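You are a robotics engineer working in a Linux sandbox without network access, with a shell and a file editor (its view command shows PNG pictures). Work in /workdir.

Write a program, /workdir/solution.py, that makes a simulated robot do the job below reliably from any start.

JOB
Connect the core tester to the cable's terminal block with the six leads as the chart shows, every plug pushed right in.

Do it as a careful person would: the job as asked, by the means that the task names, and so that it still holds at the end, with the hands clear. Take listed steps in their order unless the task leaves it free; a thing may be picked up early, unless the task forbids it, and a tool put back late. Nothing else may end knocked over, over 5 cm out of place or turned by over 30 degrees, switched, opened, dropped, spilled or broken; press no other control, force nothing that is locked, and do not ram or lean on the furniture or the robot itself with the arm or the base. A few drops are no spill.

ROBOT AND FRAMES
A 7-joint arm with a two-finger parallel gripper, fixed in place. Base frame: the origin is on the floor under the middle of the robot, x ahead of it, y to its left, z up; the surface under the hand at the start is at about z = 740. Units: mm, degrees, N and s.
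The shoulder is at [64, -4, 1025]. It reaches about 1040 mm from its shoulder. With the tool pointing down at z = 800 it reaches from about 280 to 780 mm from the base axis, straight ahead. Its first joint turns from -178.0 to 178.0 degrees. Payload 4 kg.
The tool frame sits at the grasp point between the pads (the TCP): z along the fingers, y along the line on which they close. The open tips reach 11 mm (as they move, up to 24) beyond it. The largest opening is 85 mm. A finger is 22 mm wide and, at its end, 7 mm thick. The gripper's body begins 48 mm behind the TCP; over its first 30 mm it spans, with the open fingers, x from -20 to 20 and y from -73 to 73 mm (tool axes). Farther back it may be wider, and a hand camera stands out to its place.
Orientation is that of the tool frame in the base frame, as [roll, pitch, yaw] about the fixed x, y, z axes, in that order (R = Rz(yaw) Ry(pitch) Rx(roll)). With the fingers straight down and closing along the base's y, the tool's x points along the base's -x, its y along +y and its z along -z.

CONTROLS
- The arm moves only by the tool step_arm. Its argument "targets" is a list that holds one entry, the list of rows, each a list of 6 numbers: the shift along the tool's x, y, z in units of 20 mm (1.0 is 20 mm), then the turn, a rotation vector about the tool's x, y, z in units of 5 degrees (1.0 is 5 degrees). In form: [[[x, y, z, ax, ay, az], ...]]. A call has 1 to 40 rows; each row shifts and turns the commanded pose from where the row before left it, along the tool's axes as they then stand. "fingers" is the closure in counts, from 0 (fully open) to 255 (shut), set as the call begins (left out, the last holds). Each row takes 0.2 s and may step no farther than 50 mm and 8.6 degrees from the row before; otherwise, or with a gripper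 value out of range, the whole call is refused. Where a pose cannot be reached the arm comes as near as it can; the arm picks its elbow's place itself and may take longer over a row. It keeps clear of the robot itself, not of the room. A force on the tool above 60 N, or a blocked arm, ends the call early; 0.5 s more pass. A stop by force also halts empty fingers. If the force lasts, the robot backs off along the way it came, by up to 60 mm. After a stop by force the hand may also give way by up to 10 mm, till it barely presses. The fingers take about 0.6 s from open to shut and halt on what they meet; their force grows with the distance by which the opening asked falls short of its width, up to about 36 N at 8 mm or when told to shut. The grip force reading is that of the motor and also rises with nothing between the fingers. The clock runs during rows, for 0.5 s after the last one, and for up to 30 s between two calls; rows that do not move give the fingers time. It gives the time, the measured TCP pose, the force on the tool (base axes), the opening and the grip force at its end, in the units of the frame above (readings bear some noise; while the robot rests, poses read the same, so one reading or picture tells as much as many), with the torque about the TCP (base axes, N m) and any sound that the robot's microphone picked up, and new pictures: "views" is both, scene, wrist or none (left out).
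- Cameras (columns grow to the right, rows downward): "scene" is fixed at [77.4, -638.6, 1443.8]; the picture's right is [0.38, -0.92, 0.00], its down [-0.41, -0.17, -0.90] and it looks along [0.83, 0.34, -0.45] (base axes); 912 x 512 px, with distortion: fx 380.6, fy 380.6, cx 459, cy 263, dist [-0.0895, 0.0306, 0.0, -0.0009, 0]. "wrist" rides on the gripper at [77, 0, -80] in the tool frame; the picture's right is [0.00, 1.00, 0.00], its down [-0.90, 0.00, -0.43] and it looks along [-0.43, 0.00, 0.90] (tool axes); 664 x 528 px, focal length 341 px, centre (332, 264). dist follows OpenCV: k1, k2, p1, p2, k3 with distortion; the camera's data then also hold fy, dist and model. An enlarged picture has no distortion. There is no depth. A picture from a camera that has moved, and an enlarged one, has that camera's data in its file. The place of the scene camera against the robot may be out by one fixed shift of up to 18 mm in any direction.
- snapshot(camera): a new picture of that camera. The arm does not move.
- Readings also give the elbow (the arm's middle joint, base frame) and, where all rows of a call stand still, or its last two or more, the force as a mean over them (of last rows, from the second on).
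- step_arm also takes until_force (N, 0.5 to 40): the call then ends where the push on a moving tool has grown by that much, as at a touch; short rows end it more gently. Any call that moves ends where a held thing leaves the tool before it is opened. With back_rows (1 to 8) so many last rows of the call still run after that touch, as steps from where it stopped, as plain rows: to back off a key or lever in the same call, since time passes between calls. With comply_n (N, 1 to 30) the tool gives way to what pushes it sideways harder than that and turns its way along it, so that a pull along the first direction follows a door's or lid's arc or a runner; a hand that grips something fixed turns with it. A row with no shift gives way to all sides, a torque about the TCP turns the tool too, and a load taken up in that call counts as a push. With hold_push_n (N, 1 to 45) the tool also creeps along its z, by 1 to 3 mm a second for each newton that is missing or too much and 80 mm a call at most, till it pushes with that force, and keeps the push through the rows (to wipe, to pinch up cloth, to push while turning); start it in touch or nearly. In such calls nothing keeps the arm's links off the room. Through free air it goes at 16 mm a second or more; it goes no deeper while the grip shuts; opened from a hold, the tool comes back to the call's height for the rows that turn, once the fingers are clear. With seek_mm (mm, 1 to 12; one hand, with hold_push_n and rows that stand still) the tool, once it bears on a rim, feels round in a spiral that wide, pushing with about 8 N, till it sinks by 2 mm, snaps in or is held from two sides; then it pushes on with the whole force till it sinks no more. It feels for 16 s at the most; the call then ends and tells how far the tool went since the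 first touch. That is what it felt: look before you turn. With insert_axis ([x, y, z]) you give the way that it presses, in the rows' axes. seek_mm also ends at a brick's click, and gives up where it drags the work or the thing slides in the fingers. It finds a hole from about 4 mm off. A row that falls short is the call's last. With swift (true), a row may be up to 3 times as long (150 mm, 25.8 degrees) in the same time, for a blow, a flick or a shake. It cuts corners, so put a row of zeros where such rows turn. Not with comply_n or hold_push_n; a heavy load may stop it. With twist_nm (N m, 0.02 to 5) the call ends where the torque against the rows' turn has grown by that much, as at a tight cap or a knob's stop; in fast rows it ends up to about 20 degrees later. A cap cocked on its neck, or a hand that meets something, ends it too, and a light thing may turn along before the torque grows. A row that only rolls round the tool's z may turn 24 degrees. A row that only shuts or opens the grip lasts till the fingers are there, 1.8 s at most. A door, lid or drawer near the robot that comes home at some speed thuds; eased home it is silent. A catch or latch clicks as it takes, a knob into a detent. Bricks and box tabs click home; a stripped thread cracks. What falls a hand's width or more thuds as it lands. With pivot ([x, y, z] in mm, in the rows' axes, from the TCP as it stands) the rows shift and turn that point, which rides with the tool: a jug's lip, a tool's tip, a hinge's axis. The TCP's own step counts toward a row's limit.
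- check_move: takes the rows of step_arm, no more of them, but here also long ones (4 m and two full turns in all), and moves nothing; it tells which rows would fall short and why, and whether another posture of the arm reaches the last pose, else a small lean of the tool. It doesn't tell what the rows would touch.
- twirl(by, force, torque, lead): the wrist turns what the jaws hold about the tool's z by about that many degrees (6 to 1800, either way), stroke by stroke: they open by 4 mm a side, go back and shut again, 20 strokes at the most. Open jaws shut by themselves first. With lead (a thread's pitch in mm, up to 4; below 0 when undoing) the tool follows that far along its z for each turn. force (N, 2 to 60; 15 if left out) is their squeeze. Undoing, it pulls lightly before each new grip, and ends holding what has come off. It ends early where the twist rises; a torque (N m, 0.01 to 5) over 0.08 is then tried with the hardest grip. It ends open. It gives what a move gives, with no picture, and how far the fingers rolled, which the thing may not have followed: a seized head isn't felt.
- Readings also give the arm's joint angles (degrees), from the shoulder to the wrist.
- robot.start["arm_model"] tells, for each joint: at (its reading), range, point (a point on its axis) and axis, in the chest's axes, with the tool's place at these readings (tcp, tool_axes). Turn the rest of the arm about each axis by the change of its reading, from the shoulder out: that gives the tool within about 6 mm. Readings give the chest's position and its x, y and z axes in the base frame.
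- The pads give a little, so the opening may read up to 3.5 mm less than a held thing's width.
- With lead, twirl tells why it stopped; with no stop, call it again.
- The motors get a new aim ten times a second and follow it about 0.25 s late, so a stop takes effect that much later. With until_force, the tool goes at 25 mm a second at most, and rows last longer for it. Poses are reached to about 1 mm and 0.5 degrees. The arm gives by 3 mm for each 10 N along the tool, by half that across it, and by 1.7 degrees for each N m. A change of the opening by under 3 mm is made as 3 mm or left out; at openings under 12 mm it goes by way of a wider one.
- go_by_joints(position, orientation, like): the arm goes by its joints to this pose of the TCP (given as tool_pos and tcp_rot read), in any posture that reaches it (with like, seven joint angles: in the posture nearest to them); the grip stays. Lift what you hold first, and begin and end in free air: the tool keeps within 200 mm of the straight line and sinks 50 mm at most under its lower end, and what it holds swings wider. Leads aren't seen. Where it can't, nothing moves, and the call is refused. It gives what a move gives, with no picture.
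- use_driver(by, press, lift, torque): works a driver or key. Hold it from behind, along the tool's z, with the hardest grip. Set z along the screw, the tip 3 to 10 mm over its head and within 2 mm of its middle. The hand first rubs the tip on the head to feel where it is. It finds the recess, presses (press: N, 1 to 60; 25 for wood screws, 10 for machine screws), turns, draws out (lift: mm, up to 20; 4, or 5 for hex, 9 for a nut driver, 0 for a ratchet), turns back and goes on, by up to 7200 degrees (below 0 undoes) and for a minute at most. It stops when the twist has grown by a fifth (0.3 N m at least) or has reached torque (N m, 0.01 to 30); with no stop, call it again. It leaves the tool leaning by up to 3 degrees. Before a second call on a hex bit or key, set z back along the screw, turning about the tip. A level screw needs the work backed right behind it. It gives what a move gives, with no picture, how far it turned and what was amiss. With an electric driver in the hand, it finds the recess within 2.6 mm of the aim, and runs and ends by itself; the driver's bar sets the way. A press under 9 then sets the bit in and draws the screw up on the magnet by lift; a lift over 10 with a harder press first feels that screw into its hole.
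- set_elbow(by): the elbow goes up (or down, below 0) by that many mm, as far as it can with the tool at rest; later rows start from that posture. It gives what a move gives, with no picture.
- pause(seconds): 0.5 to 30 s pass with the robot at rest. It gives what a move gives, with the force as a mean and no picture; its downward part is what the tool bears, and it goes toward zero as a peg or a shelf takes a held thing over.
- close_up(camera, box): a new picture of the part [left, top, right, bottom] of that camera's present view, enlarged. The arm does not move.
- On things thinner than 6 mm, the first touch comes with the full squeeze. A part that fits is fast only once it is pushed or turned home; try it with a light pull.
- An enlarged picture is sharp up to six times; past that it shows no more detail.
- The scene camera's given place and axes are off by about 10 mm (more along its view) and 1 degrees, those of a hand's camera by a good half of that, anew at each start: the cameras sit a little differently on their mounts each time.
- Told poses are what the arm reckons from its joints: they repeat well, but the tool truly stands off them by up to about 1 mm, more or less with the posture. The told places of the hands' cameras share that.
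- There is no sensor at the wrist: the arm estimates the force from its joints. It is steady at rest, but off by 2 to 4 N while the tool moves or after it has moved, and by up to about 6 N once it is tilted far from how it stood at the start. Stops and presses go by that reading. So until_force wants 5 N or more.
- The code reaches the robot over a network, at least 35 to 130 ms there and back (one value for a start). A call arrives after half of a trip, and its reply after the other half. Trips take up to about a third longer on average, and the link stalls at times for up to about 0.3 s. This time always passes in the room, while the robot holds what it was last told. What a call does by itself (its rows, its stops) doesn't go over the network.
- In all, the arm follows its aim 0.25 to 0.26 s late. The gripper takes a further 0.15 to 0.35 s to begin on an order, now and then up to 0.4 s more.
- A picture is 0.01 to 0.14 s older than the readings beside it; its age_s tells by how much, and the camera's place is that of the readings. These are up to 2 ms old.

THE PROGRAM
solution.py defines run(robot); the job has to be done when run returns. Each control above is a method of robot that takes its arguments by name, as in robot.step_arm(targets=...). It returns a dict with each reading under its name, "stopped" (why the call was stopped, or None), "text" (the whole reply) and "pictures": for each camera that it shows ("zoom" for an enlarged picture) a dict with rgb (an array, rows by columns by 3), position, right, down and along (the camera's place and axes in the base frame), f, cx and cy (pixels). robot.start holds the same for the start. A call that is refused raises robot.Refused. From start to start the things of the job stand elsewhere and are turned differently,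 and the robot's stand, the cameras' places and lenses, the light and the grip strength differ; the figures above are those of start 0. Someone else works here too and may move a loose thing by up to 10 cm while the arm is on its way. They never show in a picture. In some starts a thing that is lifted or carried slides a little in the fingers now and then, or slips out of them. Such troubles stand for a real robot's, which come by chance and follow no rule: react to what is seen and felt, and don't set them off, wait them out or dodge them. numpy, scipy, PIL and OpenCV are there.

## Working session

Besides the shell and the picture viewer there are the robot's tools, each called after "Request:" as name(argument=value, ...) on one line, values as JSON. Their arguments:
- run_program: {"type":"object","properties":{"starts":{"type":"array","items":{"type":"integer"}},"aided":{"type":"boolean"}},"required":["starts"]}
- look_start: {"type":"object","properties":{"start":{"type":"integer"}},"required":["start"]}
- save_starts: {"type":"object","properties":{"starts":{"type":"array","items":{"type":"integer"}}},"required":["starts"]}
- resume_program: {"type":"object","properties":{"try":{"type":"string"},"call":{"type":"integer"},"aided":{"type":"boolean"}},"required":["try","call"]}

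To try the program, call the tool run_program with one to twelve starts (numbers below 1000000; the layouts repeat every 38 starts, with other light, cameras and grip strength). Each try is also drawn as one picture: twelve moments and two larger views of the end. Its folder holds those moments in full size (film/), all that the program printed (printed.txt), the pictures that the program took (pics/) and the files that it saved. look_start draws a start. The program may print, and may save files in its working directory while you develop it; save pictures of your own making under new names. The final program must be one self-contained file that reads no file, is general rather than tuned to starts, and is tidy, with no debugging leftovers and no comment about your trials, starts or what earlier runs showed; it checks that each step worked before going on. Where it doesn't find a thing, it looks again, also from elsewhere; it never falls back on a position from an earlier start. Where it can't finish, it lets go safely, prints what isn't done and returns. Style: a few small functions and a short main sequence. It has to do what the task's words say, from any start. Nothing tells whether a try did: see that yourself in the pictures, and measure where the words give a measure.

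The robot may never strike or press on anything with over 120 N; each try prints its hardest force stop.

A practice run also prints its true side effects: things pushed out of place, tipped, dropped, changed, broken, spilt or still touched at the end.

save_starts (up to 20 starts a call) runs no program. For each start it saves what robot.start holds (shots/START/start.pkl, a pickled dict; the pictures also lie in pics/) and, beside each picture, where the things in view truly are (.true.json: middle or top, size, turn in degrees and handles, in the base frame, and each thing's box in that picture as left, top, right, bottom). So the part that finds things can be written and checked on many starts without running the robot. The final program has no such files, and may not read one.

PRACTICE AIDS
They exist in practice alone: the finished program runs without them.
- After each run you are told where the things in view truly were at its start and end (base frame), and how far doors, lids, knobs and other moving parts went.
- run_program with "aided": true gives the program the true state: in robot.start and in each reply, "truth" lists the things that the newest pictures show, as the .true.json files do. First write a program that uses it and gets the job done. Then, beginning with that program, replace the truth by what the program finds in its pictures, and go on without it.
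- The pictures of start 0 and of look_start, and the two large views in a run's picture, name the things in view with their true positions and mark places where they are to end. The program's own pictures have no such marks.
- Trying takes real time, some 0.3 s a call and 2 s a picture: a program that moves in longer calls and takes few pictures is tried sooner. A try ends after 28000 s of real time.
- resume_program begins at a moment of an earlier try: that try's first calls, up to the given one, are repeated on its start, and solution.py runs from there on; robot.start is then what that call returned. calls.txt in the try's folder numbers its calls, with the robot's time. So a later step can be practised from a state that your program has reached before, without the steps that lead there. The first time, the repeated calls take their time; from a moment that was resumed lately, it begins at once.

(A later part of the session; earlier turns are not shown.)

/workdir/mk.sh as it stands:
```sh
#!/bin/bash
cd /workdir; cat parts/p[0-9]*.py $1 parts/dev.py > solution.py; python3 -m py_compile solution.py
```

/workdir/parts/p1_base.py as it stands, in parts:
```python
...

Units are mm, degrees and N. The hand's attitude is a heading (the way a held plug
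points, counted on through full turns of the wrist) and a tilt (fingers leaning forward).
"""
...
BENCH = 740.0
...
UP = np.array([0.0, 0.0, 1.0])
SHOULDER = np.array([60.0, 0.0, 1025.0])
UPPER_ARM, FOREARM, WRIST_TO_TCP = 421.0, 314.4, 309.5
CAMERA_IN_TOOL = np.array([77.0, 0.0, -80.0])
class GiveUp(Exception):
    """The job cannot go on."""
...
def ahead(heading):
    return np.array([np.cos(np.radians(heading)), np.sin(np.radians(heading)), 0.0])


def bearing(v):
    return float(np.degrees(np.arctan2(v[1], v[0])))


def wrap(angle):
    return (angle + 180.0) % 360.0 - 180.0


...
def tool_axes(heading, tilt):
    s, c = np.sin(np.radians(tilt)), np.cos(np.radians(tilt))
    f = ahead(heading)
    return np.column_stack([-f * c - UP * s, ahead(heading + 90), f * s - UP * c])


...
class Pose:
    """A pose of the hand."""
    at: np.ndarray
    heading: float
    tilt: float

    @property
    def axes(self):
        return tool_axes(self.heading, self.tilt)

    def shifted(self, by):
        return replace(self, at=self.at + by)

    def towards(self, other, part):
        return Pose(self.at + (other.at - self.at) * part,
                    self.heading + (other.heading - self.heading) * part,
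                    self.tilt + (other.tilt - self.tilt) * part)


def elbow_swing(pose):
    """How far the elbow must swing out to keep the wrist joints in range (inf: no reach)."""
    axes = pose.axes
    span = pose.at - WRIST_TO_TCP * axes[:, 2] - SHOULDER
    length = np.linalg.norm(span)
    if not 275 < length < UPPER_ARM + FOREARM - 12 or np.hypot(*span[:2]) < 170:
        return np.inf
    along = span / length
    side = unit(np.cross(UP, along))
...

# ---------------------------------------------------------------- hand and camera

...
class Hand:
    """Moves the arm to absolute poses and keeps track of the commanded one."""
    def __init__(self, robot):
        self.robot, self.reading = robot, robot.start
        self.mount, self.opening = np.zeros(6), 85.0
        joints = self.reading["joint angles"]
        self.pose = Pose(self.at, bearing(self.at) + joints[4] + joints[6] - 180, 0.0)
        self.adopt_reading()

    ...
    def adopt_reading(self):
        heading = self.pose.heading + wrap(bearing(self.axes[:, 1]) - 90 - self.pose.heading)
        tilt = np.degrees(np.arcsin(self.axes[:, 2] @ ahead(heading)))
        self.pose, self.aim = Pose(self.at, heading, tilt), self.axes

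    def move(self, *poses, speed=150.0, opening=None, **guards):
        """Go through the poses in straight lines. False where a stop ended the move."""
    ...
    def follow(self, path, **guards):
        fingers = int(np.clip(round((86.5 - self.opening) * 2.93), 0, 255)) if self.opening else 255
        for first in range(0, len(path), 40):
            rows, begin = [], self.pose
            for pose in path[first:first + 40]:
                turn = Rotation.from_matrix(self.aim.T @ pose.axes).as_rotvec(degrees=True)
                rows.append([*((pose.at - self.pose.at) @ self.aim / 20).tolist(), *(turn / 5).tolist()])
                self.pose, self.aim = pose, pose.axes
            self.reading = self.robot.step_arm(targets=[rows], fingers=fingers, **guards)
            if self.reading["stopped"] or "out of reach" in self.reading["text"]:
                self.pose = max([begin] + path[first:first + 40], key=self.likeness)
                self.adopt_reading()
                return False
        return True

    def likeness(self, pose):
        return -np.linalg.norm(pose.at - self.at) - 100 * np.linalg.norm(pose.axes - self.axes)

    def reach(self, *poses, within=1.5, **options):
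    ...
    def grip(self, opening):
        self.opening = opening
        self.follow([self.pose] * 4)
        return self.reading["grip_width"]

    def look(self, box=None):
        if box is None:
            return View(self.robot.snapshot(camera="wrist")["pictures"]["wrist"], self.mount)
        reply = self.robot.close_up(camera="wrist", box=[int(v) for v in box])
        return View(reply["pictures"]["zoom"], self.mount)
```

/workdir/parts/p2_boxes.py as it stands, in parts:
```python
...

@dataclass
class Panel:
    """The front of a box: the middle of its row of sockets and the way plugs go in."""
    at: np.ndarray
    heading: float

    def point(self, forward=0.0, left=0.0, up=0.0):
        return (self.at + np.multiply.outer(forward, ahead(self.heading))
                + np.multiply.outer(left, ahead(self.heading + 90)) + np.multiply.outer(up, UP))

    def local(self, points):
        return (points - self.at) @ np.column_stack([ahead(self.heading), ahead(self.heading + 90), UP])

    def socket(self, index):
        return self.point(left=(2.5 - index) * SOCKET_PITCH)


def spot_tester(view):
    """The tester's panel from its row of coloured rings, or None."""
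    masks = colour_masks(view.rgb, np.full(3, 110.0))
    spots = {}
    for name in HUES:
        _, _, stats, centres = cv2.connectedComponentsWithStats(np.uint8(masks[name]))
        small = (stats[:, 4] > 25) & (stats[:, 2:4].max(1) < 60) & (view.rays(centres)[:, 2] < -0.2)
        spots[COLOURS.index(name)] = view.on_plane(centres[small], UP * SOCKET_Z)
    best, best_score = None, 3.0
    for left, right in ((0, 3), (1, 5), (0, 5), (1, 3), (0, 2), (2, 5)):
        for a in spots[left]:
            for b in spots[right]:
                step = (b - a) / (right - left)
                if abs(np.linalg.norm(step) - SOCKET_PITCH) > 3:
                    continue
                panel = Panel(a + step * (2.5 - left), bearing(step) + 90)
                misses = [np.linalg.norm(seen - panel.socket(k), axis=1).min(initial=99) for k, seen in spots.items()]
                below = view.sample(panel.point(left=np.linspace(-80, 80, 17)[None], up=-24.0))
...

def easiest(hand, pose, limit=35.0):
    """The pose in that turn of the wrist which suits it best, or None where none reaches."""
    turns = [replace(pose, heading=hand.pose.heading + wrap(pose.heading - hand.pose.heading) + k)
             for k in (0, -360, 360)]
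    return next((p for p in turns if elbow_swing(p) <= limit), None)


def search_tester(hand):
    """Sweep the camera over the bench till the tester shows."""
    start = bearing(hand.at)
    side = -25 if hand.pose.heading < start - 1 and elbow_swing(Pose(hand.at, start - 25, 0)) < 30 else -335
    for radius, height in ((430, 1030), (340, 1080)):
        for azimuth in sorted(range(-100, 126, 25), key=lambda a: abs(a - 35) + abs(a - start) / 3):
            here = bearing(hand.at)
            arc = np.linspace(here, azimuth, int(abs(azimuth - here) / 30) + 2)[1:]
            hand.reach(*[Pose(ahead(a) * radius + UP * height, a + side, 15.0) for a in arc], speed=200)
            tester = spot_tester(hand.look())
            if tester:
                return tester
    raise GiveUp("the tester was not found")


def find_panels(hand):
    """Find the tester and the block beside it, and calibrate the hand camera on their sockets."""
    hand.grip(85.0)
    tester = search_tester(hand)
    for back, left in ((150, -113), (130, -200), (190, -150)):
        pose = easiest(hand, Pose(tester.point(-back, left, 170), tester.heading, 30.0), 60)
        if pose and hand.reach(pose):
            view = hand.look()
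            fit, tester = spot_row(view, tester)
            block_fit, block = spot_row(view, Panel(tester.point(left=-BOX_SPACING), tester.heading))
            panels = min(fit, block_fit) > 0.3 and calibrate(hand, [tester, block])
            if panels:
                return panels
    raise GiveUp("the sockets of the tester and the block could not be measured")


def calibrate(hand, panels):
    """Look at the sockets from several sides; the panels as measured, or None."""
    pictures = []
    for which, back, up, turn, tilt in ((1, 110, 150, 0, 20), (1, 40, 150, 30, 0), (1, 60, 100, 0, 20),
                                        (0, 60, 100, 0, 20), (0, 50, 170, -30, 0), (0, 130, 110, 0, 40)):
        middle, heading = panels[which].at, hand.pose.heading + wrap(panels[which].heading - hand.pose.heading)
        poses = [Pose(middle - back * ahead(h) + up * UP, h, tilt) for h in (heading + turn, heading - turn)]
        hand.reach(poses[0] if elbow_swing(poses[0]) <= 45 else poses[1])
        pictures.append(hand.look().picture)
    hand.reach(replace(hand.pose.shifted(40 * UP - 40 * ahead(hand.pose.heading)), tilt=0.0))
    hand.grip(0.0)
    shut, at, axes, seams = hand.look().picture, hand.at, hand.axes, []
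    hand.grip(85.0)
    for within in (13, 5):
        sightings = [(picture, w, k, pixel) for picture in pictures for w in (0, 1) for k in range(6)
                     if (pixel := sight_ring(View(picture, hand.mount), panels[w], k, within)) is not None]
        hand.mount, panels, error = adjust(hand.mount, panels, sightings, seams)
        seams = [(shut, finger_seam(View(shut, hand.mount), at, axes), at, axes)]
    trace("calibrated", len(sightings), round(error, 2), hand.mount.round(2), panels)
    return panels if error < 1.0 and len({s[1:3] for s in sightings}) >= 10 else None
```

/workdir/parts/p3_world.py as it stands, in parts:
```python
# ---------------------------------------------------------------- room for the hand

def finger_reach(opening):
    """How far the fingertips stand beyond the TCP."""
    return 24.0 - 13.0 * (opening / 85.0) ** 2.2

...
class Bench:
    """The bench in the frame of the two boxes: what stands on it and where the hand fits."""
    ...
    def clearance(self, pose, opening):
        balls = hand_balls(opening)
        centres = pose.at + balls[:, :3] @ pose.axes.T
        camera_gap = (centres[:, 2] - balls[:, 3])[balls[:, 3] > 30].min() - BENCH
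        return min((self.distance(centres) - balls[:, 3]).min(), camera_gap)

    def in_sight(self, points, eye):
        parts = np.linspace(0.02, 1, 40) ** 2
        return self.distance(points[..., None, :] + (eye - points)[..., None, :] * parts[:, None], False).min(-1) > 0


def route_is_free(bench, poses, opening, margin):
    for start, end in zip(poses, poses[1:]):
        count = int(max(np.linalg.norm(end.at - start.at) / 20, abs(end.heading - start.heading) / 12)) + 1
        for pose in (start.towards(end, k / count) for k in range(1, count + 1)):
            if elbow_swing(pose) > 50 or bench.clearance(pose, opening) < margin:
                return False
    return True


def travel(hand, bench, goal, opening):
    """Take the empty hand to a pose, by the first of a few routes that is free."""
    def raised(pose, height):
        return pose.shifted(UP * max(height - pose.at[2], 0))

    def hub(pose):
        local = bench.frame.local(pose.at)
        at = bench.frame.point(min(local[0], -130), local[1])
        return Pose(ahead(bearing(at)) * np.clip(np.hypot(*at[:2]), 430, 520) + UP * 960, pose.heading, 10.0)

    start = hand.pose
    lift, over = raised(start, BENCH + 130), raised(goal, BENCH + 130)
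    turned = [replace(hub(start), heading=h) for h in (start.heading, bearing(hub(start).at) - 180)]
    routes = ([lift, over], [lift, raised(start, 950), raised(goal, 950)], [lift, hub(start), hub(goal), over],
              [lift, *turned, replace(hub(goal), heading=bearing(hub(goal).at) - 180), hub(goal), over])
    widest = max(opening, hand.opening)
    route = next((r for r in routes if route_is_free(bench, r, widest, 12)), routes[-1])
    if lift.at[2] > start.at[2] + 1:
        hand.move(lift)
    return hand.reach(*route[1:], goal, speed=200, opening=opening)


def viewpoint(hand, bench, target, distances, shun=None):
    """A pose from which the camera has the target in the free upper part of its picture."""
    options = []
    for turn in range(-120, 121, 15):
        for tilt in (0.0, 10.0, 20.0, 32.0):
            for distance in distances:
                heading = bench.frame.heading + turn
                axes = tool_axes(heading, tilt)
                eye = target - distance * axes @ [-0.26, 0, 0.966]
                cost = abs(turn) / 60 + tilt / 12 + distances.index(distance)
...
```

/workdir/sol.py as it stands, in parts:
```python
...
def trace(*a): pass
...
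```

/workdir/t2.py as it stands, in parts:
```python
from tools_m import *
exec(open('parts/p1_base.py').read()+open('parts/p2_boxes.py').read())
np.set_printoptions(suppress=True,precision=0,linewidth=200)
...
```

View /workdir/tmp/m2.png

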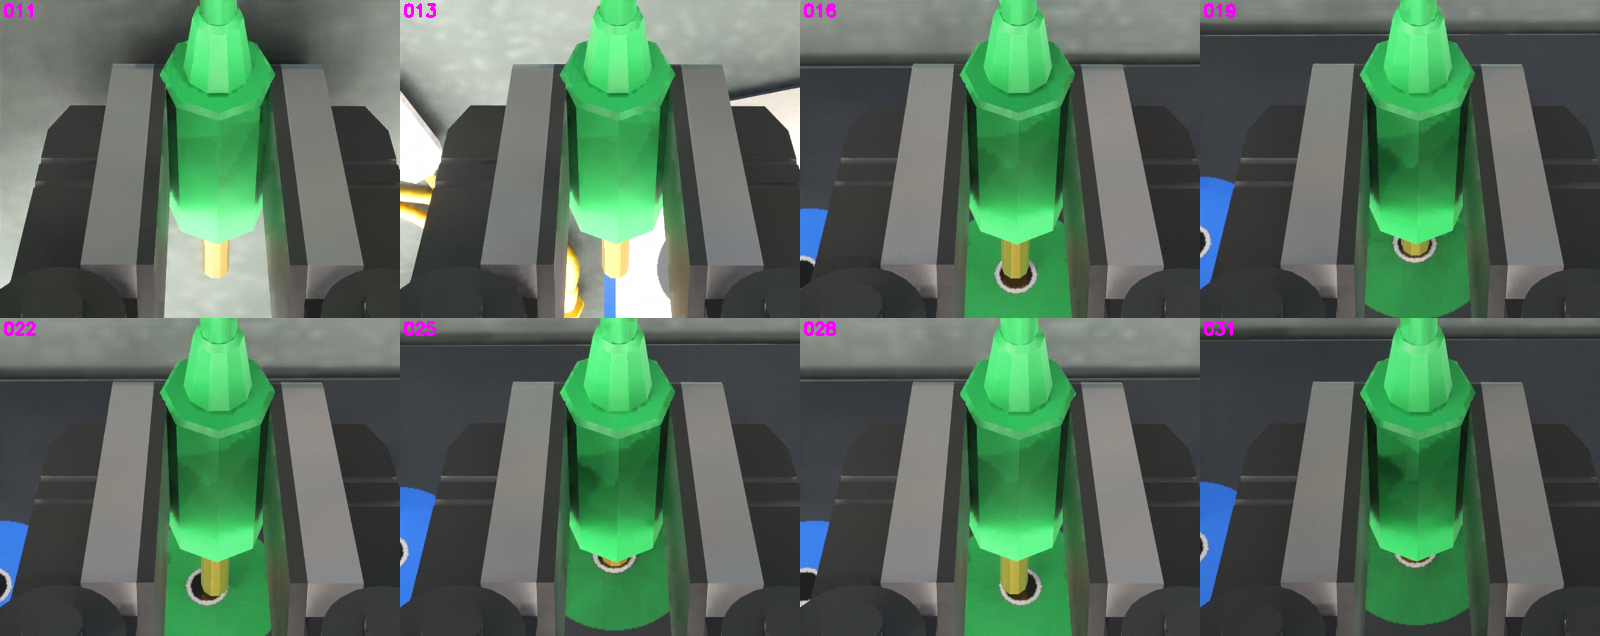

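```bash
cd /workdir; mkdir -p old; cp -r parts old/parts_v1; python3 - <<'E'
import re
s=open('parts/p1_base.py').read()
a=s.index('@dataclass\nclass Pose'); b=s.index('# ---------------------------------------------------------------- hand and camera')
s=s[:a]+'''@dataclass
class Pose:
    """A pose of the hand."""
    at: np.ndarray
    heading: float
    tilt: float

    def __post_init__(self):
        self.heading = bearing(self.at) + wrap(self.heading - bearing(self.at))

    @property
    def axes(self):
        return tool_axes(self.heading, self.tilt)

    @property
    def reachable(self):
        span = self.at - WRIST_TO_TCP * self.axes[:, 2] - SHOULDER
        return (WRIST_REACH[0] < np.linalg.norm(span) < WRIST_REACH[1] and np.hypot(*span[:2]) > 220
                and abs(self.heading - bearing(self.at)) < 140)

    def shifted(self, by):
        return replace(self, at=self.at + by)

    def towards(self, other, part):
        return Pose(self.at + (other.at - self.at) * part,
                    self.heading + (other.heading - self.heading) * part,
                    self.tilt + (other.tilt - self.tilt) * part)


def rest_pose(azimuth):
    return Pose(ahead(azimuth) * 470 + UP * 1010, azimuth, 15.0)


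'''+s[b:]
s=s.replace('UPPER_ARM, FOREARM, WRIST_TO_TCP = 421.0, 314.4, 309.5','WRIST_REACH, WRIST_TO_TCP = (275.0, 722.0), 309.5')
s=s.replace('''The hand's attitude is a heading (the way a held plug
points, counted on through full turns of the wrist) and a tilt (fingers leaning forward).''','''The hand's attitude is a heading (the way a held plug
points) and a tilt (the fingers leaning that way).''')
s=s.replace('''        joints = self.reading["joint angles"]
        self.pose = Pose(self.at, bearing(self.at) + joints[4] + joints[6] - 180, 0.0)
''','')
s=s.replace('''        heading = self.pose.heading + wrap(bearing(self.axes[:, 1]) - 90 - self.pose.heading)
''','''        heading = bearing(self.axes[:, 1]) - 90
''')
s=s.replace('''                self.pose = max([begin] + path[first:first + 40], key=self.likeness)
''','').replace("rows, begin = [], self.pose","rows = []")
s=s.replace('''    def likeness(self, pose):
        return -np.linalg.norm(pose.at - self.at) - 100 * np.linalg.norm(pose.axes - self.axes)
''','''    @property
    def in_posture(self):
        """Elbow out to the right and wrist flipped: so the hand can turn far both ways."""
        _, shoulder, upper_arm, _, forearm, wrist, _ = self.reading["joint angles"]
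        return shoulder > 0 and -110 < upper_arm < -10 and forearm < -40 and wrist < 0

    def take_posture(self, azimuth):
        for turn in (0, -20, 20, -40):
            pose = rest_pose(azimuth + turn)
            try:
                self.reading = self.robot.go_by_joints(
                    position=pose.at.tolist(), like=[azimuth + turn - 45, 40, -70, 100, -130, -70, -35],
                    orientation=Rotation.from_matrix(pose.axes).as_euler("xyz", degrees=True).tolist())
            except self.robot.Refused as refusal:
                trace("refused", refusal)
                continue
            self.adopt_reading()
            trace("posture", self.reading["joint angles"], self.reading["time_s"], self.reading["stopped"])
            if self.in_posture:
                return
''')
open('parts/p1_base.py','w').write(s.rstrip()+'\n\n\n')

s=open('parts/p2_boxes.py').read()
a=s.index('def easiest'); b=s.index('def find_panels')
s=s[:a]+'''def search_tester(hand):
    """Sweep the camera over the bench till the tester shows."""
    hand.take_posture(30.0)
    for reach in (0, 70):
        for azimuth in (30, 55, 5, -20, -45, -70, 80, 105):
            here = bearing(hand.at)
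            arc = np.linspace(here, azimuth, int(abs(azimuth - here) / 30) + 2)[1:]
            hand.reach(*[rest_pose(a).shifted(reach * ahead(a)) for a in arc], speed=200)
            tester = spot_tester(hand.look())
            if tester:
                return tester
    raise GiveUp("the tester was not found")


'''+s[b:]
s=s.replace('''    hand.grip(85.0)
    tester = search''','''    tester = search''')
s=s.replace('''        pose = easiest(hand, Pose(tester.point(-back, left, 170), tester.heading, 30.0), 60)
        if pose and hand.reach(pose):''','''        pose = Pose(tester.point(-back, left, 170), tester.heading, 30.0)
        if pose.reachable and hand.reach(pose):''')
s=s.replace("((150, -113), (130, -200), (190, -150))","((140, -113), (110, -150), (170, -150))")
s=s.replace("(0, 130, 110, 0, 40)","(0, 85, 120, 0, 32)")
s=s.replace('''        middle, heading = panels[which].at, hand.pose.heading + wrap(panels[which].heading - hand.pose.heading)
        poses = [Pose(middle - back * ahead(h) + up * UP, h, tilt) for h in (heading + turn, heading - turn)]
        hand.reach(poses[0] if elbow_swing(poses[0]) <= 45 else poses[1])
''','''        heading = panels[which].heading + turn
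        hand.reach(Pose(panels[which].at - back * ahead(heading) + up * UP, heading, tilt))
''')
open('parts/p2_boxes.py','w').write(s.rstrip()+'\n\n\n')

s=open('parts/p3_world.py').read()
a=s.index('def route_is_free')
s=s[:a]+'''def route_is_free(bench, poses, opening, margin):
    for start, end in zip(poses, poses[1:]):
        count = int(max(np.linalg.norm(end.at - start.at) / 15, abs(end.heading - start.heading) / 8)) + 1
        for pose in (start.towards(end, k / count) for k in range(1, count + 1)):
            if not pose.reachable or bench.clearance(pose, opening) < margin:
                return False
    return True


def raised(pose, height):
    return pose.shifted(UP * max(height - pose.at[2], 0))


def travel(hand, bench, goal, opening):
    """Take the empty hand to a pose, by the first of a few routes that is free."""
    def hub(pose):
        forward, left, _ = bench.frame.local(pose.at)
        at = bench.frame.point(min(forward, -110), left)
        return Pose(ahead(bearing(at)) * np.clip(np.hypot(*at[:2]), 450, 620) + UP * 950, pose.heading, 10.0)

    if hand.pose.at[2] < TRAVEL_Z - 50:
        hand.move(raised(hand.pose, TRAVEL_Z - 50))
    if not hand.in_posture:
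        hand.move(hub(hand.pose), rest_pose(bearing(hand.pose.at)))
        hand.take_posture(bearing(hand.at))
    start, over = hand.pose, raised(goal, TRAVEL_Z - 50)
    routes = ([over], [raised(start, TRAVEL_Z), raised(goal, TRAVEL_Z)], [raised(start, TRAVEL_Z), hub(goal), over],
              [raised(start, TRAVEL_Z), hub(start), hub(start.towards(goal, 0.5)), hub(goal), over])
    widest = max(opening, hand.opening)
    route = next((r for r in routes if route_is_free(bench, [start, *r], widest, 8)), routes[-1])
    return hand.reach(*route, goal, speed=200, opening=opening)


def viewpoint(bench, target, distances, shun=()):
    """A pose from which the camera has the target in the free upper part of its picture."""
    options = []
    for turn in range(-105, 106, 15):
        for tilt in (0.0, 10.0, 20.0, 32.0):
            for rank, distance in enumerate(distances):
                axes = tool_axes(bench.frame.heading + turn, tilt)
                eye = target - distance * axes @ [-0.26, 0, 0.966]
                cost = abs(turn) / 60 + tilt / 12 + rank
                cost += sum(5 * np.exp(-np.linalg.norm(eye - used) / (0.3 * distance)) for used in shun)
                options.append((cost, eye, Pose(eye - axes @ CAMERA_IN_TOOL, bench.frame.heading + turn, tilt)))
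    best, best_cost = None, np.inf
    around = target + 30 * np.array([[0, 0, 0], [1, 0, 0], [-1, 0, 0], [0, 1, 0], [0, -1, 0]])
    around = around[bench.distance(around, False) > 6]
    for cost, eye, pose in sorted(options, key=lambda option: option[0]):
        if cost < best_cost and pose.reachable and bench.clearance(pose, 40) > 20:
            cost += 10 * (~bench.in_sight(around, eye)).sum() / max(len(around), 1)
            if cost < best_cost:
                best, best_cost = pose, cost
    return best


'''
s=s.replace("# ---------------------------------------------------------------- room for the hand\n","# ---------------------------------------------------------------- room for the hand\n\nTRAVEL_Z = BENCH + 180\n\n")
open('parts/p3_world.py','w').write(s)
E
cat > parts/x_tour.py <<'E'
def run(robot):
    hand=Hand(robot)
    bench=Bench(*find_panels(hand))
    f=bench.frame
    for u,v,h,t in ((-100,350,0,15),(-100,350,60,15),(-100,350,110,15),(-100,350,-50,15),(-200,200,90,15),(-200,200,-90,15),(-60,180,0,15),(-60,30,0,15),(-60,-190,0,15),
                    (-220,0,0,15),(-200,-200,-90,15),(-200,-200,90,15),(-100,-350,0,15),(-100,-350,-60,15),(-100,-350,-110,15),(-100,-350,50,15),(40,-380,0,25),(-280,-250,0,0),(40,380,0,25)):
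        pose=Pose(f.point(u,v,70),f.heading+h,t)
        trace('goal',u,v,h,t,'az',round(bearing(pose.at)),'rel',round(pose.heading-bearing(pose.at)),pose.reachable)
        if pose.reachable: travel(hand,bench,pose,30)
E
./mk.sh parts/x_tour.py
```

```text
(no output)
```

Request:
run_program(starts=[45,70,72])

```text
start 45: the program ran to its end; ended at 139 s after 59 calls; force stops 0; side effects: none; picture: runs/011_start45/film.png
truly, at the start (base frame, mm): red lead middle [129.0, 534.0, 743.0]; red plug middle [207.0, 659.0, 747.0], turned -39.0 degrees; red plug middle [237.0, 635.0, 747.0], turned -39.0 degrees; yellow lead middle [659.0, 244.0, 743.0]; yellow plug middle [801.0, 283.0, 747.0], turned -82.0 degrees; yellow plug middle [806.0, 246.0, 747.0], turned -82.0 degrees; green lead middle [565.0, 37.0, 743.0]; green plug middle [598.0, 180.0, 747.0], turned -20.0 degrees; green plug middle [633.0, 167.0, 747.0], turned -20.0 degrees; blue lead middle [115.0, 664.0, 743.0]; blue plug middle [209.0, 777.0, 747.0], turned -47.0 degrees; blue plug middle [235.0, 750.0, 747.0], turned -47.0 degrees; white lead middle [699.0, 52.0, 743.0]; white plug middle [736.0, 194.0, 747.0], turned -22.0 degrees; white plug middle [772.0, 180.0, 747.0], turned -22.0 degrees; orange lead middle [258.0, 492.0, 743.0]
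truly, at the end (base frame, mm): red lead middle [129.0, 534.0, 743.0]; red plug middle [207.0, 659.0, 747.0], turned -39.0 degrees; red plug middle [237.0, 635.0, 747.0], turned -39.0 degrees; yellow lead middle [659.0, 244.0, 743.0]; yellow plug middle [801.0, 283.0, 747.0], turned -82.0 degrees; yellow plug middle [806.0, 246.0, 747.0], turned -82.0 degrees; green lead middle [565.0, 37.0, 743.0]; green plug middle [598.0, 180.0, 747.0], turned -20.0 degrees; green plug middle [633.0, 167.0, 747.0], turned -20.0 degrees; blue lead middle [115.0, 664.0, 743.0]; blue plug middle [209.0, 777.0, 747.0], turned -47.0 degrees; blue plug middle [235.0, 750.0, 747.0], turned -47.0 degrees; white lead middle [699.0, 52.0, 743.0]; white plug middle [736.0, 194.0, 747.0], turned -22.0 degrees; white plug middle [772.0, 180.0, 747.0], turned -22.0 degrees; orange lead middle [258.0, 492.0, 743.0]
real 104

start 70: the program ran to its end; ended at 134 s after 60 calls; force stops 0; side effects: none; picture: runs/011_start70/film.png
truly, at the start (base frame, mm): red lead middle [492.0, 276.0, 743.0]; red plug middle [638.0, 294.0, 747.0], turned -90.0 degrees; red plug middle [638.0, 256.0, 747.0], turned -90.0 degrees; yellow lead middle [506.0, -327.0, 743.0]; yellow plug middle [654.0, -317.0, 747.0], turned -94.0 degrees; yellow plug middle [650.0, -355.0, 747.0], turned -94.0 degrees; green lead middle [315.0, -280.0, 743.0]; green plug middle [441.0, -204.0, 747.0], turned -62.0 degrees; green plug middle [448.0, -223.0, 747.0], turned -65.0 degrees; blue lead middle [307.0, 391.0, 742.0]; blue plug middle [447.0, 436.0, 747.0], turned -80.0 degrees; blue plug middle [454.0, 399.0, 747.0], turned -80.0 degrees; white lead middle [412.0, -306.0, 743.0];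 white plug middle [561.0, -288.0, 747.0], turned -87.0 degrees; white plug middle [554.0, -318.0, 747.0], turned -88.0 degrees; orange lead middle [322.0, 206.0, 743.0]
truly, at the end (base frame, mm): red lead middle [492.0, 276.0, 743.0]; red plug middle [638.0, 294.0, 747.0], turned -90.0 degrees; red plug middle [638.0, 256.0, 747.0], turned -90.0 degrees; yellow lead middle [506.0, -327.0, 743.0]; yellow plug middle [650.0, -355.0, 747.0], turned -94.0 degrees; green lead middle [315.0, -280.0, 743.0]; green plug middle [441.0, -204.0, 747.0], turned -62.0 degrees; green plug middle [448.0, -223.0, 747.0], turned -65.0 degrees; blue lead middle [307.0, 391.0, 742.0]; blue plug middle [447.0, 436.0, 747.0], turned -80.0 degrees; blue plug middle [454.0, 399.0, 747.0], turned -80.0 degrees; white lead middle [412.0, -306.0, 743.0]; white plug middle [561.0, -288.0, 747.0], turned -87.0 degrees; white plug middle [554.0, -318.0, 747.0], turned -88.0 degrees; orange lead middle [322.0, 206.0, 743.0]; orange plug middle [456.0, 266.0, 747.0], turned -74.0 degrees
real 100

start 72: the program ran to its end; ended at 138 s after 63 calls; force stops 0; side effects: none; picture: runs/011_start72/film.png
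truly, at the start (base frame, mm): red lead middle [14.0, 776.0, 743.0]; red plug middle [134.0, 860.0, 747.0], turned -62.0 degrees; red plug middle [152.0, 826.0, 747.0], turned -62.0 degrees; yellow lead middle [631.0, 81.0, 743.0]; yellow plug middle [678.0, 221.0, 747.0], turned -26.0 degrees; yellow plug middle [713.0, 204.0, 747.0], turned -26.0 degrees; green lead middle [286.0, 264.0, 743.0]; green plug middle [409.0, 344.0, 747.0], turned -64.0 degrees; green plug middle [426.0, 310.0, 747.0], turned -64.0 degrees; blue lead middle [-119.0, 748.0, 743.0]; blue plug middle [15.0, 811.0, 747.0], turned -71.0 degrees; blue plug middle [26.0, 773.0, 747.0], turned -73.0 degrees; white lead middle [538.0, 265.0, 743.0]; white plug middle [606.0, 395.0, 747.0], turned -35.0 degrees; white plug middle [637.0, 373.0, 747.0], turned -35.0 degrees; orange lead middle [85.0, 433.0, 743.0]
truly, at the end (base frame, mm): red lead middle [14.0, 776.0, 743.0]; red plug middle [134.0, 860.0, 747.0], turned -62.0 degrees; red plug middle [152.0, 826.0, 747.0], turned -62.0 degrees; yellow lead middle [631.0, 81.0, 743.0]; yellow plug middle [678.0, 221.0, 747.0], turned -26.0 degrees; yellow plug middle [713.0, 204.0, 747.0], turned -26.0 degrees; green lead middle [286.0, 264.0, 743.0]; green plug middle [409.0, 344.0, 747.0], turned -64.0 degrees; green plug middle [426.0, 310.0, 747.0], turned -64.0 degrees; blue lead middle [-119.0, 748.0, 743.0]; blue plug middle [15.0, 811.0, 747.0], turned -71.0 degrees; blue plug middle [26.0, 773.0, 747.0], turned -73.0 degrees; white lead middle [538.0, 265.0, 743.0]; white plug middle [606.0, 395.0, 747.0], turned -35.0 degrees; white plug middle [637.0, 373.0, 747.0], turned -35.0 degrees; orange lead middle [85.0, 433.0, 743.0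]
real 104
```

```bash
cd /workdir; for s in 70 72; do echo == $s; sed -E 's/ \[[-0-9., ]+\] F .* J / J /' runs/011_start$s/trace.txt | cut -c1-200 | awk '/^goal/{g=$0; next} {print g, $0; g=""}' | grep -v " n2 " ; done; grep -c . runs/011_start45/trace.txt; grep -E "posture|refused|reach" runs/011_start45/trace.txt | cut -c1-250
```

```text
== 70
 posture [-23.4, 26.9, -82.2, 106.3, -141.2, -60.4, -41.9] 12.0 None
       #4 t15.8 n11 [447.6, -32.2, 954.3] J [-79, 21, -87, 132, -124, -26, -49]
       #6 t17.5 n4 [449.6, -108.4, 934.5] J [-78, 35, -83, 121, -128, -44, -32]
       #8 t19.6 n7 [524.9, -127.7, 934.0] J [-53, 52, -75, 87, -130, -81, 5]
       #11 t22.6 n7 [498.7, -108.9, 884.3] J [-64, 40, -68, 118, -117, -38, -41]
       #13 t25.1 n9 [497.4, 111.9, 884.0] J [-23, 34, -59, 118, -114, -42, -78]
       #15 t27.3 n7 [514.6, 136.8, 953.7] J [-17, 40, -61, 87, -143, -74, -78]
       #17 t29.7 n8 [472.4, 111.4, 903.5] J [-15, 22, -49, 132, -92, -31, -106]
       #20 t32.9 n6 [433.1, 111.8, 945.6] J [-30, 36, -72, 104, -143, -68, -55]
       #21 t35.0 n4 [433.2, 111.8, 945.4] J [-30, 36, -72, 104, -142, -68, -55]
       #23 t37.1 n4 [433.2, 111.7, 945.4] J [-30, 36, -72, 104, -142, -68, -55]
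 calibrated 54 0.18 [ 0.36  2.89 -6.39  0.25 -0.5   0.23] [Panel(at=array([560.4129561 , 112.37252057, 785.        ]), heading=np.float64(-0.13989534152025598)), Panel(at=array([ 559.55305724, -113.767
goal -100 350 0 15 az 37 rel -37 True       #24 t41.0 n10 [460.8, 349.2, 809.0] J [20, 50, -47, 98, -116, -53, -97]
goal -100 350 60 15 az 37 rel 23 True       #25 t42.4 n4 [461.2, 349.1, 869.6] J [17, 46, -52, 95, -122, -59, -91]
       #26 t45.4 n12 [460.5, 349.5, 808.8] J [2, 58, -64, 102, -110, -50, -34]
goal -100 350 110 15 az 37 rel 73 True       #27 t46.7 n4 [461.5, 349.1, 869.3] J [0, 54, -70, 98, -118, -55, -28]
       #28 t49.5 n11 [461.3, 348.9, 808.9] J [-3, 72, -78, 91, -116, -66, 28]
goal -100 350 -50 15 az 37 rel -87 True       #29 t50.9 n4 [460.9, 349.4, 869.1] J [-3, 66, -82, 88, -121, -71, 30]
       #30 t56.7 n26 [461.0, 349.3, 808.5] J [30, 52, -37, 84, -131, -65, -133]
goal -200 200 90 15 az 29 rel 61 True       #32 t59.0 n4 [461.1, 349.9, 871.1] J [28, 48, -40, 81, -134, -72, -129]
       #33 t64.4 n24 [359.9, 200.1, 810.4] J [-25, 59, -78, 127, -108, -48, -5]
goal -200 200 -90 15 az 29 rel -119 True       #34 t65.8 n4 [360.4, 200.1, 870.6] J [-29, 55, -88, 123, -120, -55, 2]
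       #35 t72.2 n29 [360.7, 200.0, 810.3] J [22, 39, -31, 111, -143, -53, -167]
goal -60 180 0 15 az 20 rel -20 True       #36 t73.6 n4 [360.6, 199.7, 870.9] J [18, 33, -36, 108, -148, -61, -161]
       #37 t77.3 n16 [501.1, 179.5, 811.1] J [-4, 44, -46, 112, -112, -41, -86]
goal -60 30 0 15 az 3 rel -4 True       #38 t78.7 n4 [500.5, 179.6, 870.7] J [-9, 39, -54, 109, -122, -48, -77]
       #39 t80.7 n7 [500.1, 29.5, 811.0] J [-29, 41, -48, 120, -109, -33, -70]
goal -60 -190 0 15 az -21 rel 21 True       #40 t82.1 n4 [500.0, 29.1, 870.5] J [-35, 36, -58, 117, -123, -40, -58]
       #41 t84.5 n9 [499.5, -191.1, 811.1] J [-64, 49, -56, 112, -117, -37, -29]
goal -200 -200 -90 15 az -29 rel -61 True       #42 t85.8 n4 [499.8, -191.2, 871.0] J [-68, 44, -64, 108, -126, -44, -21]
       #43 t89.6 n16 [359.4, -200.2, 810.9] J [-43, 31, -27, 128, -121, -33, -123]
goal -200 -200 90 15 az -29 rel 119 True       #44 t91.1 n4 [359.7, -200.0, 871.0] J [-50, 23, -36, 124, -136, -41, -108]
       #45 t97.5 n29 [359.2, -200.0, 810.7] J [-87, 71, -84, 111, -120, -73, 72]
goal -100 -350 0 15 az -37 rel 37 True       #46 t98.8 n4 [359.5, -200.8, 870.4] J [-88, 66, -90, 108, -127, -78, 73]
       #47 t102.6 n16 [459.0, -350.4, 811.3] J [-83, 58, -63, 98, -122, -47, 0]
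goal -100 -350 -60 15 az -37 rel -23 True       #48 t104.0 n4 [458.8, -350.1, 871.2] J [-85, 54, -68, 95, -128, -54, 4]
       #49 t107.0 n12 [459.0, -350.0, 810.8] J [-62, 45, -39, 102, -122, -39, -70]
goal -100 -350 -110 15 az -37 rel -73 True       #50 t108.3 n4 [459.0, -350.9, 870.8] J [-66, 41, -45, 99, -129, -47, -63]
       #51 t111.1 n11 [459.4, -350.3, 810.7] J [-49, 46, -28, 92, -134, -52, -111]
goal -100 -350 50 15 az -37 rel 87 True       #52 t112.5 n4 [458.7, -350.4, 871.2] J [-52, 42, -31, 89, -138, -59, -107]
       #53 t118.3 n26 [459.4, -350.8, 810.8] J [-83, 71, -75, 84, -124, -69, 57]
goal 40 -380 0 25 az -32 rel 32 True       #54 t119.7 n4 [458.8, -350.5, 870.7] J [-83, 67, -80, 81, -127, -75, 58]
       #55 t122.5 n11 [598.8, -380.9, 810.8] J [-72, 66, -62, 80, -122, -44, 4]
goal -280 -250 0 0 az -42 rel 42 True       #56 t123.8 n4 [598.5, -381.4, 870.8] J [-72, 62, -66, 78, -126, -50, 6]
       #57 t126.8 n12 [279.3, -250.1, 810.1] J [-91, 45, -63, 125, -122, -48, -10]
goal 40 380 0 25 az 32 rel -32 True       #58 t128.2 n4 [279.8, -250.0, 870.3] J [-97, 40, -72, 121, -132, -56, -2]
       #59 t133.0 n21 [601.6, 377.9, 809.0] J [22, 57, -40, 80, -110, -53, -88]
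== 72
 posture [-23.6, 27.1, -82.5, 106.3, -141.0, -60.4, -41.5] 11.5 None
       #4 t14.6 n7 [269.4, 386.0, 1011.1] J [9, 29, -79, 103, -140, -62, -45]
       #6 t16.2 n4 [270.0, 400.3, 956.0] J [26, 19, -56, 121, -120, -36, -79]
       #8 t18.1 n5 [366.9, 345.9, 935.1] J [5, 29, -62, 113, -132, -42, -48]
       #10 t20.2 n7 [434.2, 385.6, 934.4] J [16, 51, -64, 75, -135, -80, -3]
       #12 t22.3 n7 [401.9, 381.8, 885.1] J [14, 37, -52, 108, -123, -39, -54]
       #14 t25.0 n9 [247.6, 537.9, 885.8] J [48, 42, -46, 94, -122, -51, -75]
       #16 t27.0 n7 [242.7, 567.5, 955.5] J [53, 51, -47, 58, -146, -84, -77]
       #18 t29.3 n8 [230.7, 520.0, 905.7] J [56, 33, -38, 108, -108, -42, -97]
       #20 t31.3 n6 [202.0, 492.5, 945.8] J [44, 45, -58, 80, -142, -76, -58]
       #21 t33.4 n4 [202.0, 492.6, 945.7] J [44, 45, -58, 80, -142, -76, -58]
       #23 t35.7 n4 [202.0, 492.6, 945.7] J [44, 45, -58, 80, -142, -76, -58]
 calibrated 55 0.11 [  2.93  -2.36 -12.66  -0.07   0.6   -0.25] [Panel(at=array([280.09949614, 581.87149554, 785.        ]), heading=np.float64(45.042568751020035)), Panel(at=array([440.01283863, 422.4
goal -100 350 0 15 az 86 rel -41 True       #24 t39.6 n10 [41.9, 679.8, 811.8] J [80, 63, -42, 61, -124, -66, -80]
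goal -100 350 60 15 az 86 rel 19 True       #26 t42.0 n4 [41.3, 678.9, 870.2] J [80, 59, -44, 58, -127, -72, -77]
       #27 t45.0 n12 [41.5, 678.4, 810.0] J [66, 66, -58, 68, -120, -58, -19]
goal -100 350 110 15 az 86 rel 69 True       #28 t46.4 n4 [41.4, 678.8, 869.7] J [66, 62, -61, 65, -124, -65, -16]
       #29 t49.2 n11 [41.6, 678.9, 810.1] J [64, 76, -71, 54, -123, -73, 43]
goal -100 350 -50 15 az 86 rel -91 True       #30 t50.5 n4 [41.5, 678.7, 870.4] J [65, 71, -73, 50, -125, -79, 44]
       #31 t56.4 n26 [41.2, 679.0, 809.8] J [90, 71, -34, 36, -134, -85, -116]
goal -200 200 90 15 az 81 rel 54 True       #32 t57.7 n4 [41.6, 678.8, 870.3] J [91, 68, -35, 31, -134, -92, -113]
       #33 t63.1 n24 [77.2, 501.6, 808.9] J [42, 62, -70, 103, -115, -52, 1]
goal -200 200 -90 15 az 81 rel -126 True       #34 t64.5 n4 [77.4, 502.0, 870.1] J [40, 58, -77, 100, -122, -59, 4]
       #35 t70.9 n29 [76.8, 502.0, 809.7] J [80, 52, -26, 80, -149, -69, -160]
goal -60 180 0 15 az 72 rel -27 True       #36 t72.3 n4 [77.1, 502.0, 869.9] J [79, 47, -28, 76, -151, -76, -158]
       #37 t76.1 n16 [190.3, 586.6, 808.9] J [59, 54, -43, 85, -122, -53, -78]
goal -60 30 0 15 az 58 rel -13 True       #38 t77.5 n4 [190.3, 586.9, 869.8] J [58, 50, -46, 82, -127, -59, -73]
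       #39 t79.4 n7 [295.8, 480.6, 809.0] J [40, 47, -42, 101, -119, -42, -71]
goal -60 -190 0 15 az 36 rel 9 True       #40 t80.8 n4 [296.5, 480.7, 868.8] J [37, 43, -48, 98, -127, -49, -64]
       #41 t83.2 n9 [452.0, 325.3, 808.0] J [9, 46, -46, 107, -120, -36, -46]
goal -220 0 0 15 az 59 rel -14 True       #43 t85.6 n4 [452.3, 325.5, 870.3] J [4, 42, -54, 104, -128, -44, -38]
       #44 t88.2 n10 [204.5, 346.0, 810.3] J [45, 32, -38, 131, -106, -28, -99]
goal -200 -200 -90 15 az 31 rel -76 True       #45 t89.6 n4 [205.8, 346.2, 871.0] J [34, 25, -50, 127, -127, -35, -79]
       #46 t93.4 n16 [360.6, 219.7, 810.3] J [34, 33, -20, 120, -137, -39, -132]
goal -200 -200 90 15 az 31 rel 104 True       #47 t94.8 n4 [361.4, 219.4, 870.5] J [29, 26, -25, 116, -145, -48, -123]
       #48 t101.1 n29 [360.4, 220.0, 809.7] J [-19, 65, -78, 114, -122, -60, 52]
goal -100 -350 0 15 az 19 rel 26 True       #49 t102.5 n4 [360.7, 218.9, 869.9] J [-21, 60, -85, 111, -130, -66, 55]
       #50 t106.3 n16 [537.2, 184.6, 809.4] J [-15, 49, -50, 105, -125, -36, -19]
goal -100 -350 -60 15 az 19 rel -34 True       #51 t107.7 n4 [537.5, 184.2, 870.1] J [-18, 45, -58, 102, -132, -44, -14]
       #52 t110.7 n12 [537.1, 184.1, 809.3] J [9, 42, -28, 104, -129, -38, -85]
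goal -100 -350 -110 15 az 19 rel -84 True       #53 t112.1 n4 [538.1, 184.0, 869.4] J [5, 36, -34, 101, -136, -46, -78]
       #54 t114.9 n11 [537.9, 184.2, 809.0] J [19, 45, -18, 91, -144, -53, -121]
goal -100 -350 50 15 az 19 rel 76 True       #55 t116.3 n4 [537.7, 184.3, 869.4] J [18, 40, -21, 88, -148, -61, -117]
       #56 t122.1 n26 [537.4, 184.2, 808.8] J [-23, 64, -69, 94, -126, -58, 38]
goal 40 -380 0 25 az 22 rel 23 True       #57 t123.5 n4 [537.5, 184.3, 869.1] J [-24, 60, -74, 91, -131, -64, 40]
       #58 t126.2 n11 [657.3, 262.4, 809.0] J [-8, 59, -50, 86, -123, -35, -16]
goal -280 -250 0 0 az 21 rel 25 True       #59 t127.6 n4 [658.0, 261.6, 869.3] J [-10, 55, -55, 83, -128, -42, -11]
       #60 t130.6 n12 [339.1, 127.6, 809.8] J [-13, 36, -52, 129, -130, -37, -32]
goal 40 380 0 25 az 82 rel -36 True       #61 t132.0 n4 [339.9, 127.1, 869.3] J [-22, 31, -64, 125, -141, -47, -22]
       #62 t137.0 n21 [120.6, 799.1, 809.6] J [85, 75, -36, 30, -122, -68, -64]
70
posture [-23.2, 27.2, -82.2, 106.0, -141.2, -60.8, -41.6] 14.8 None
```

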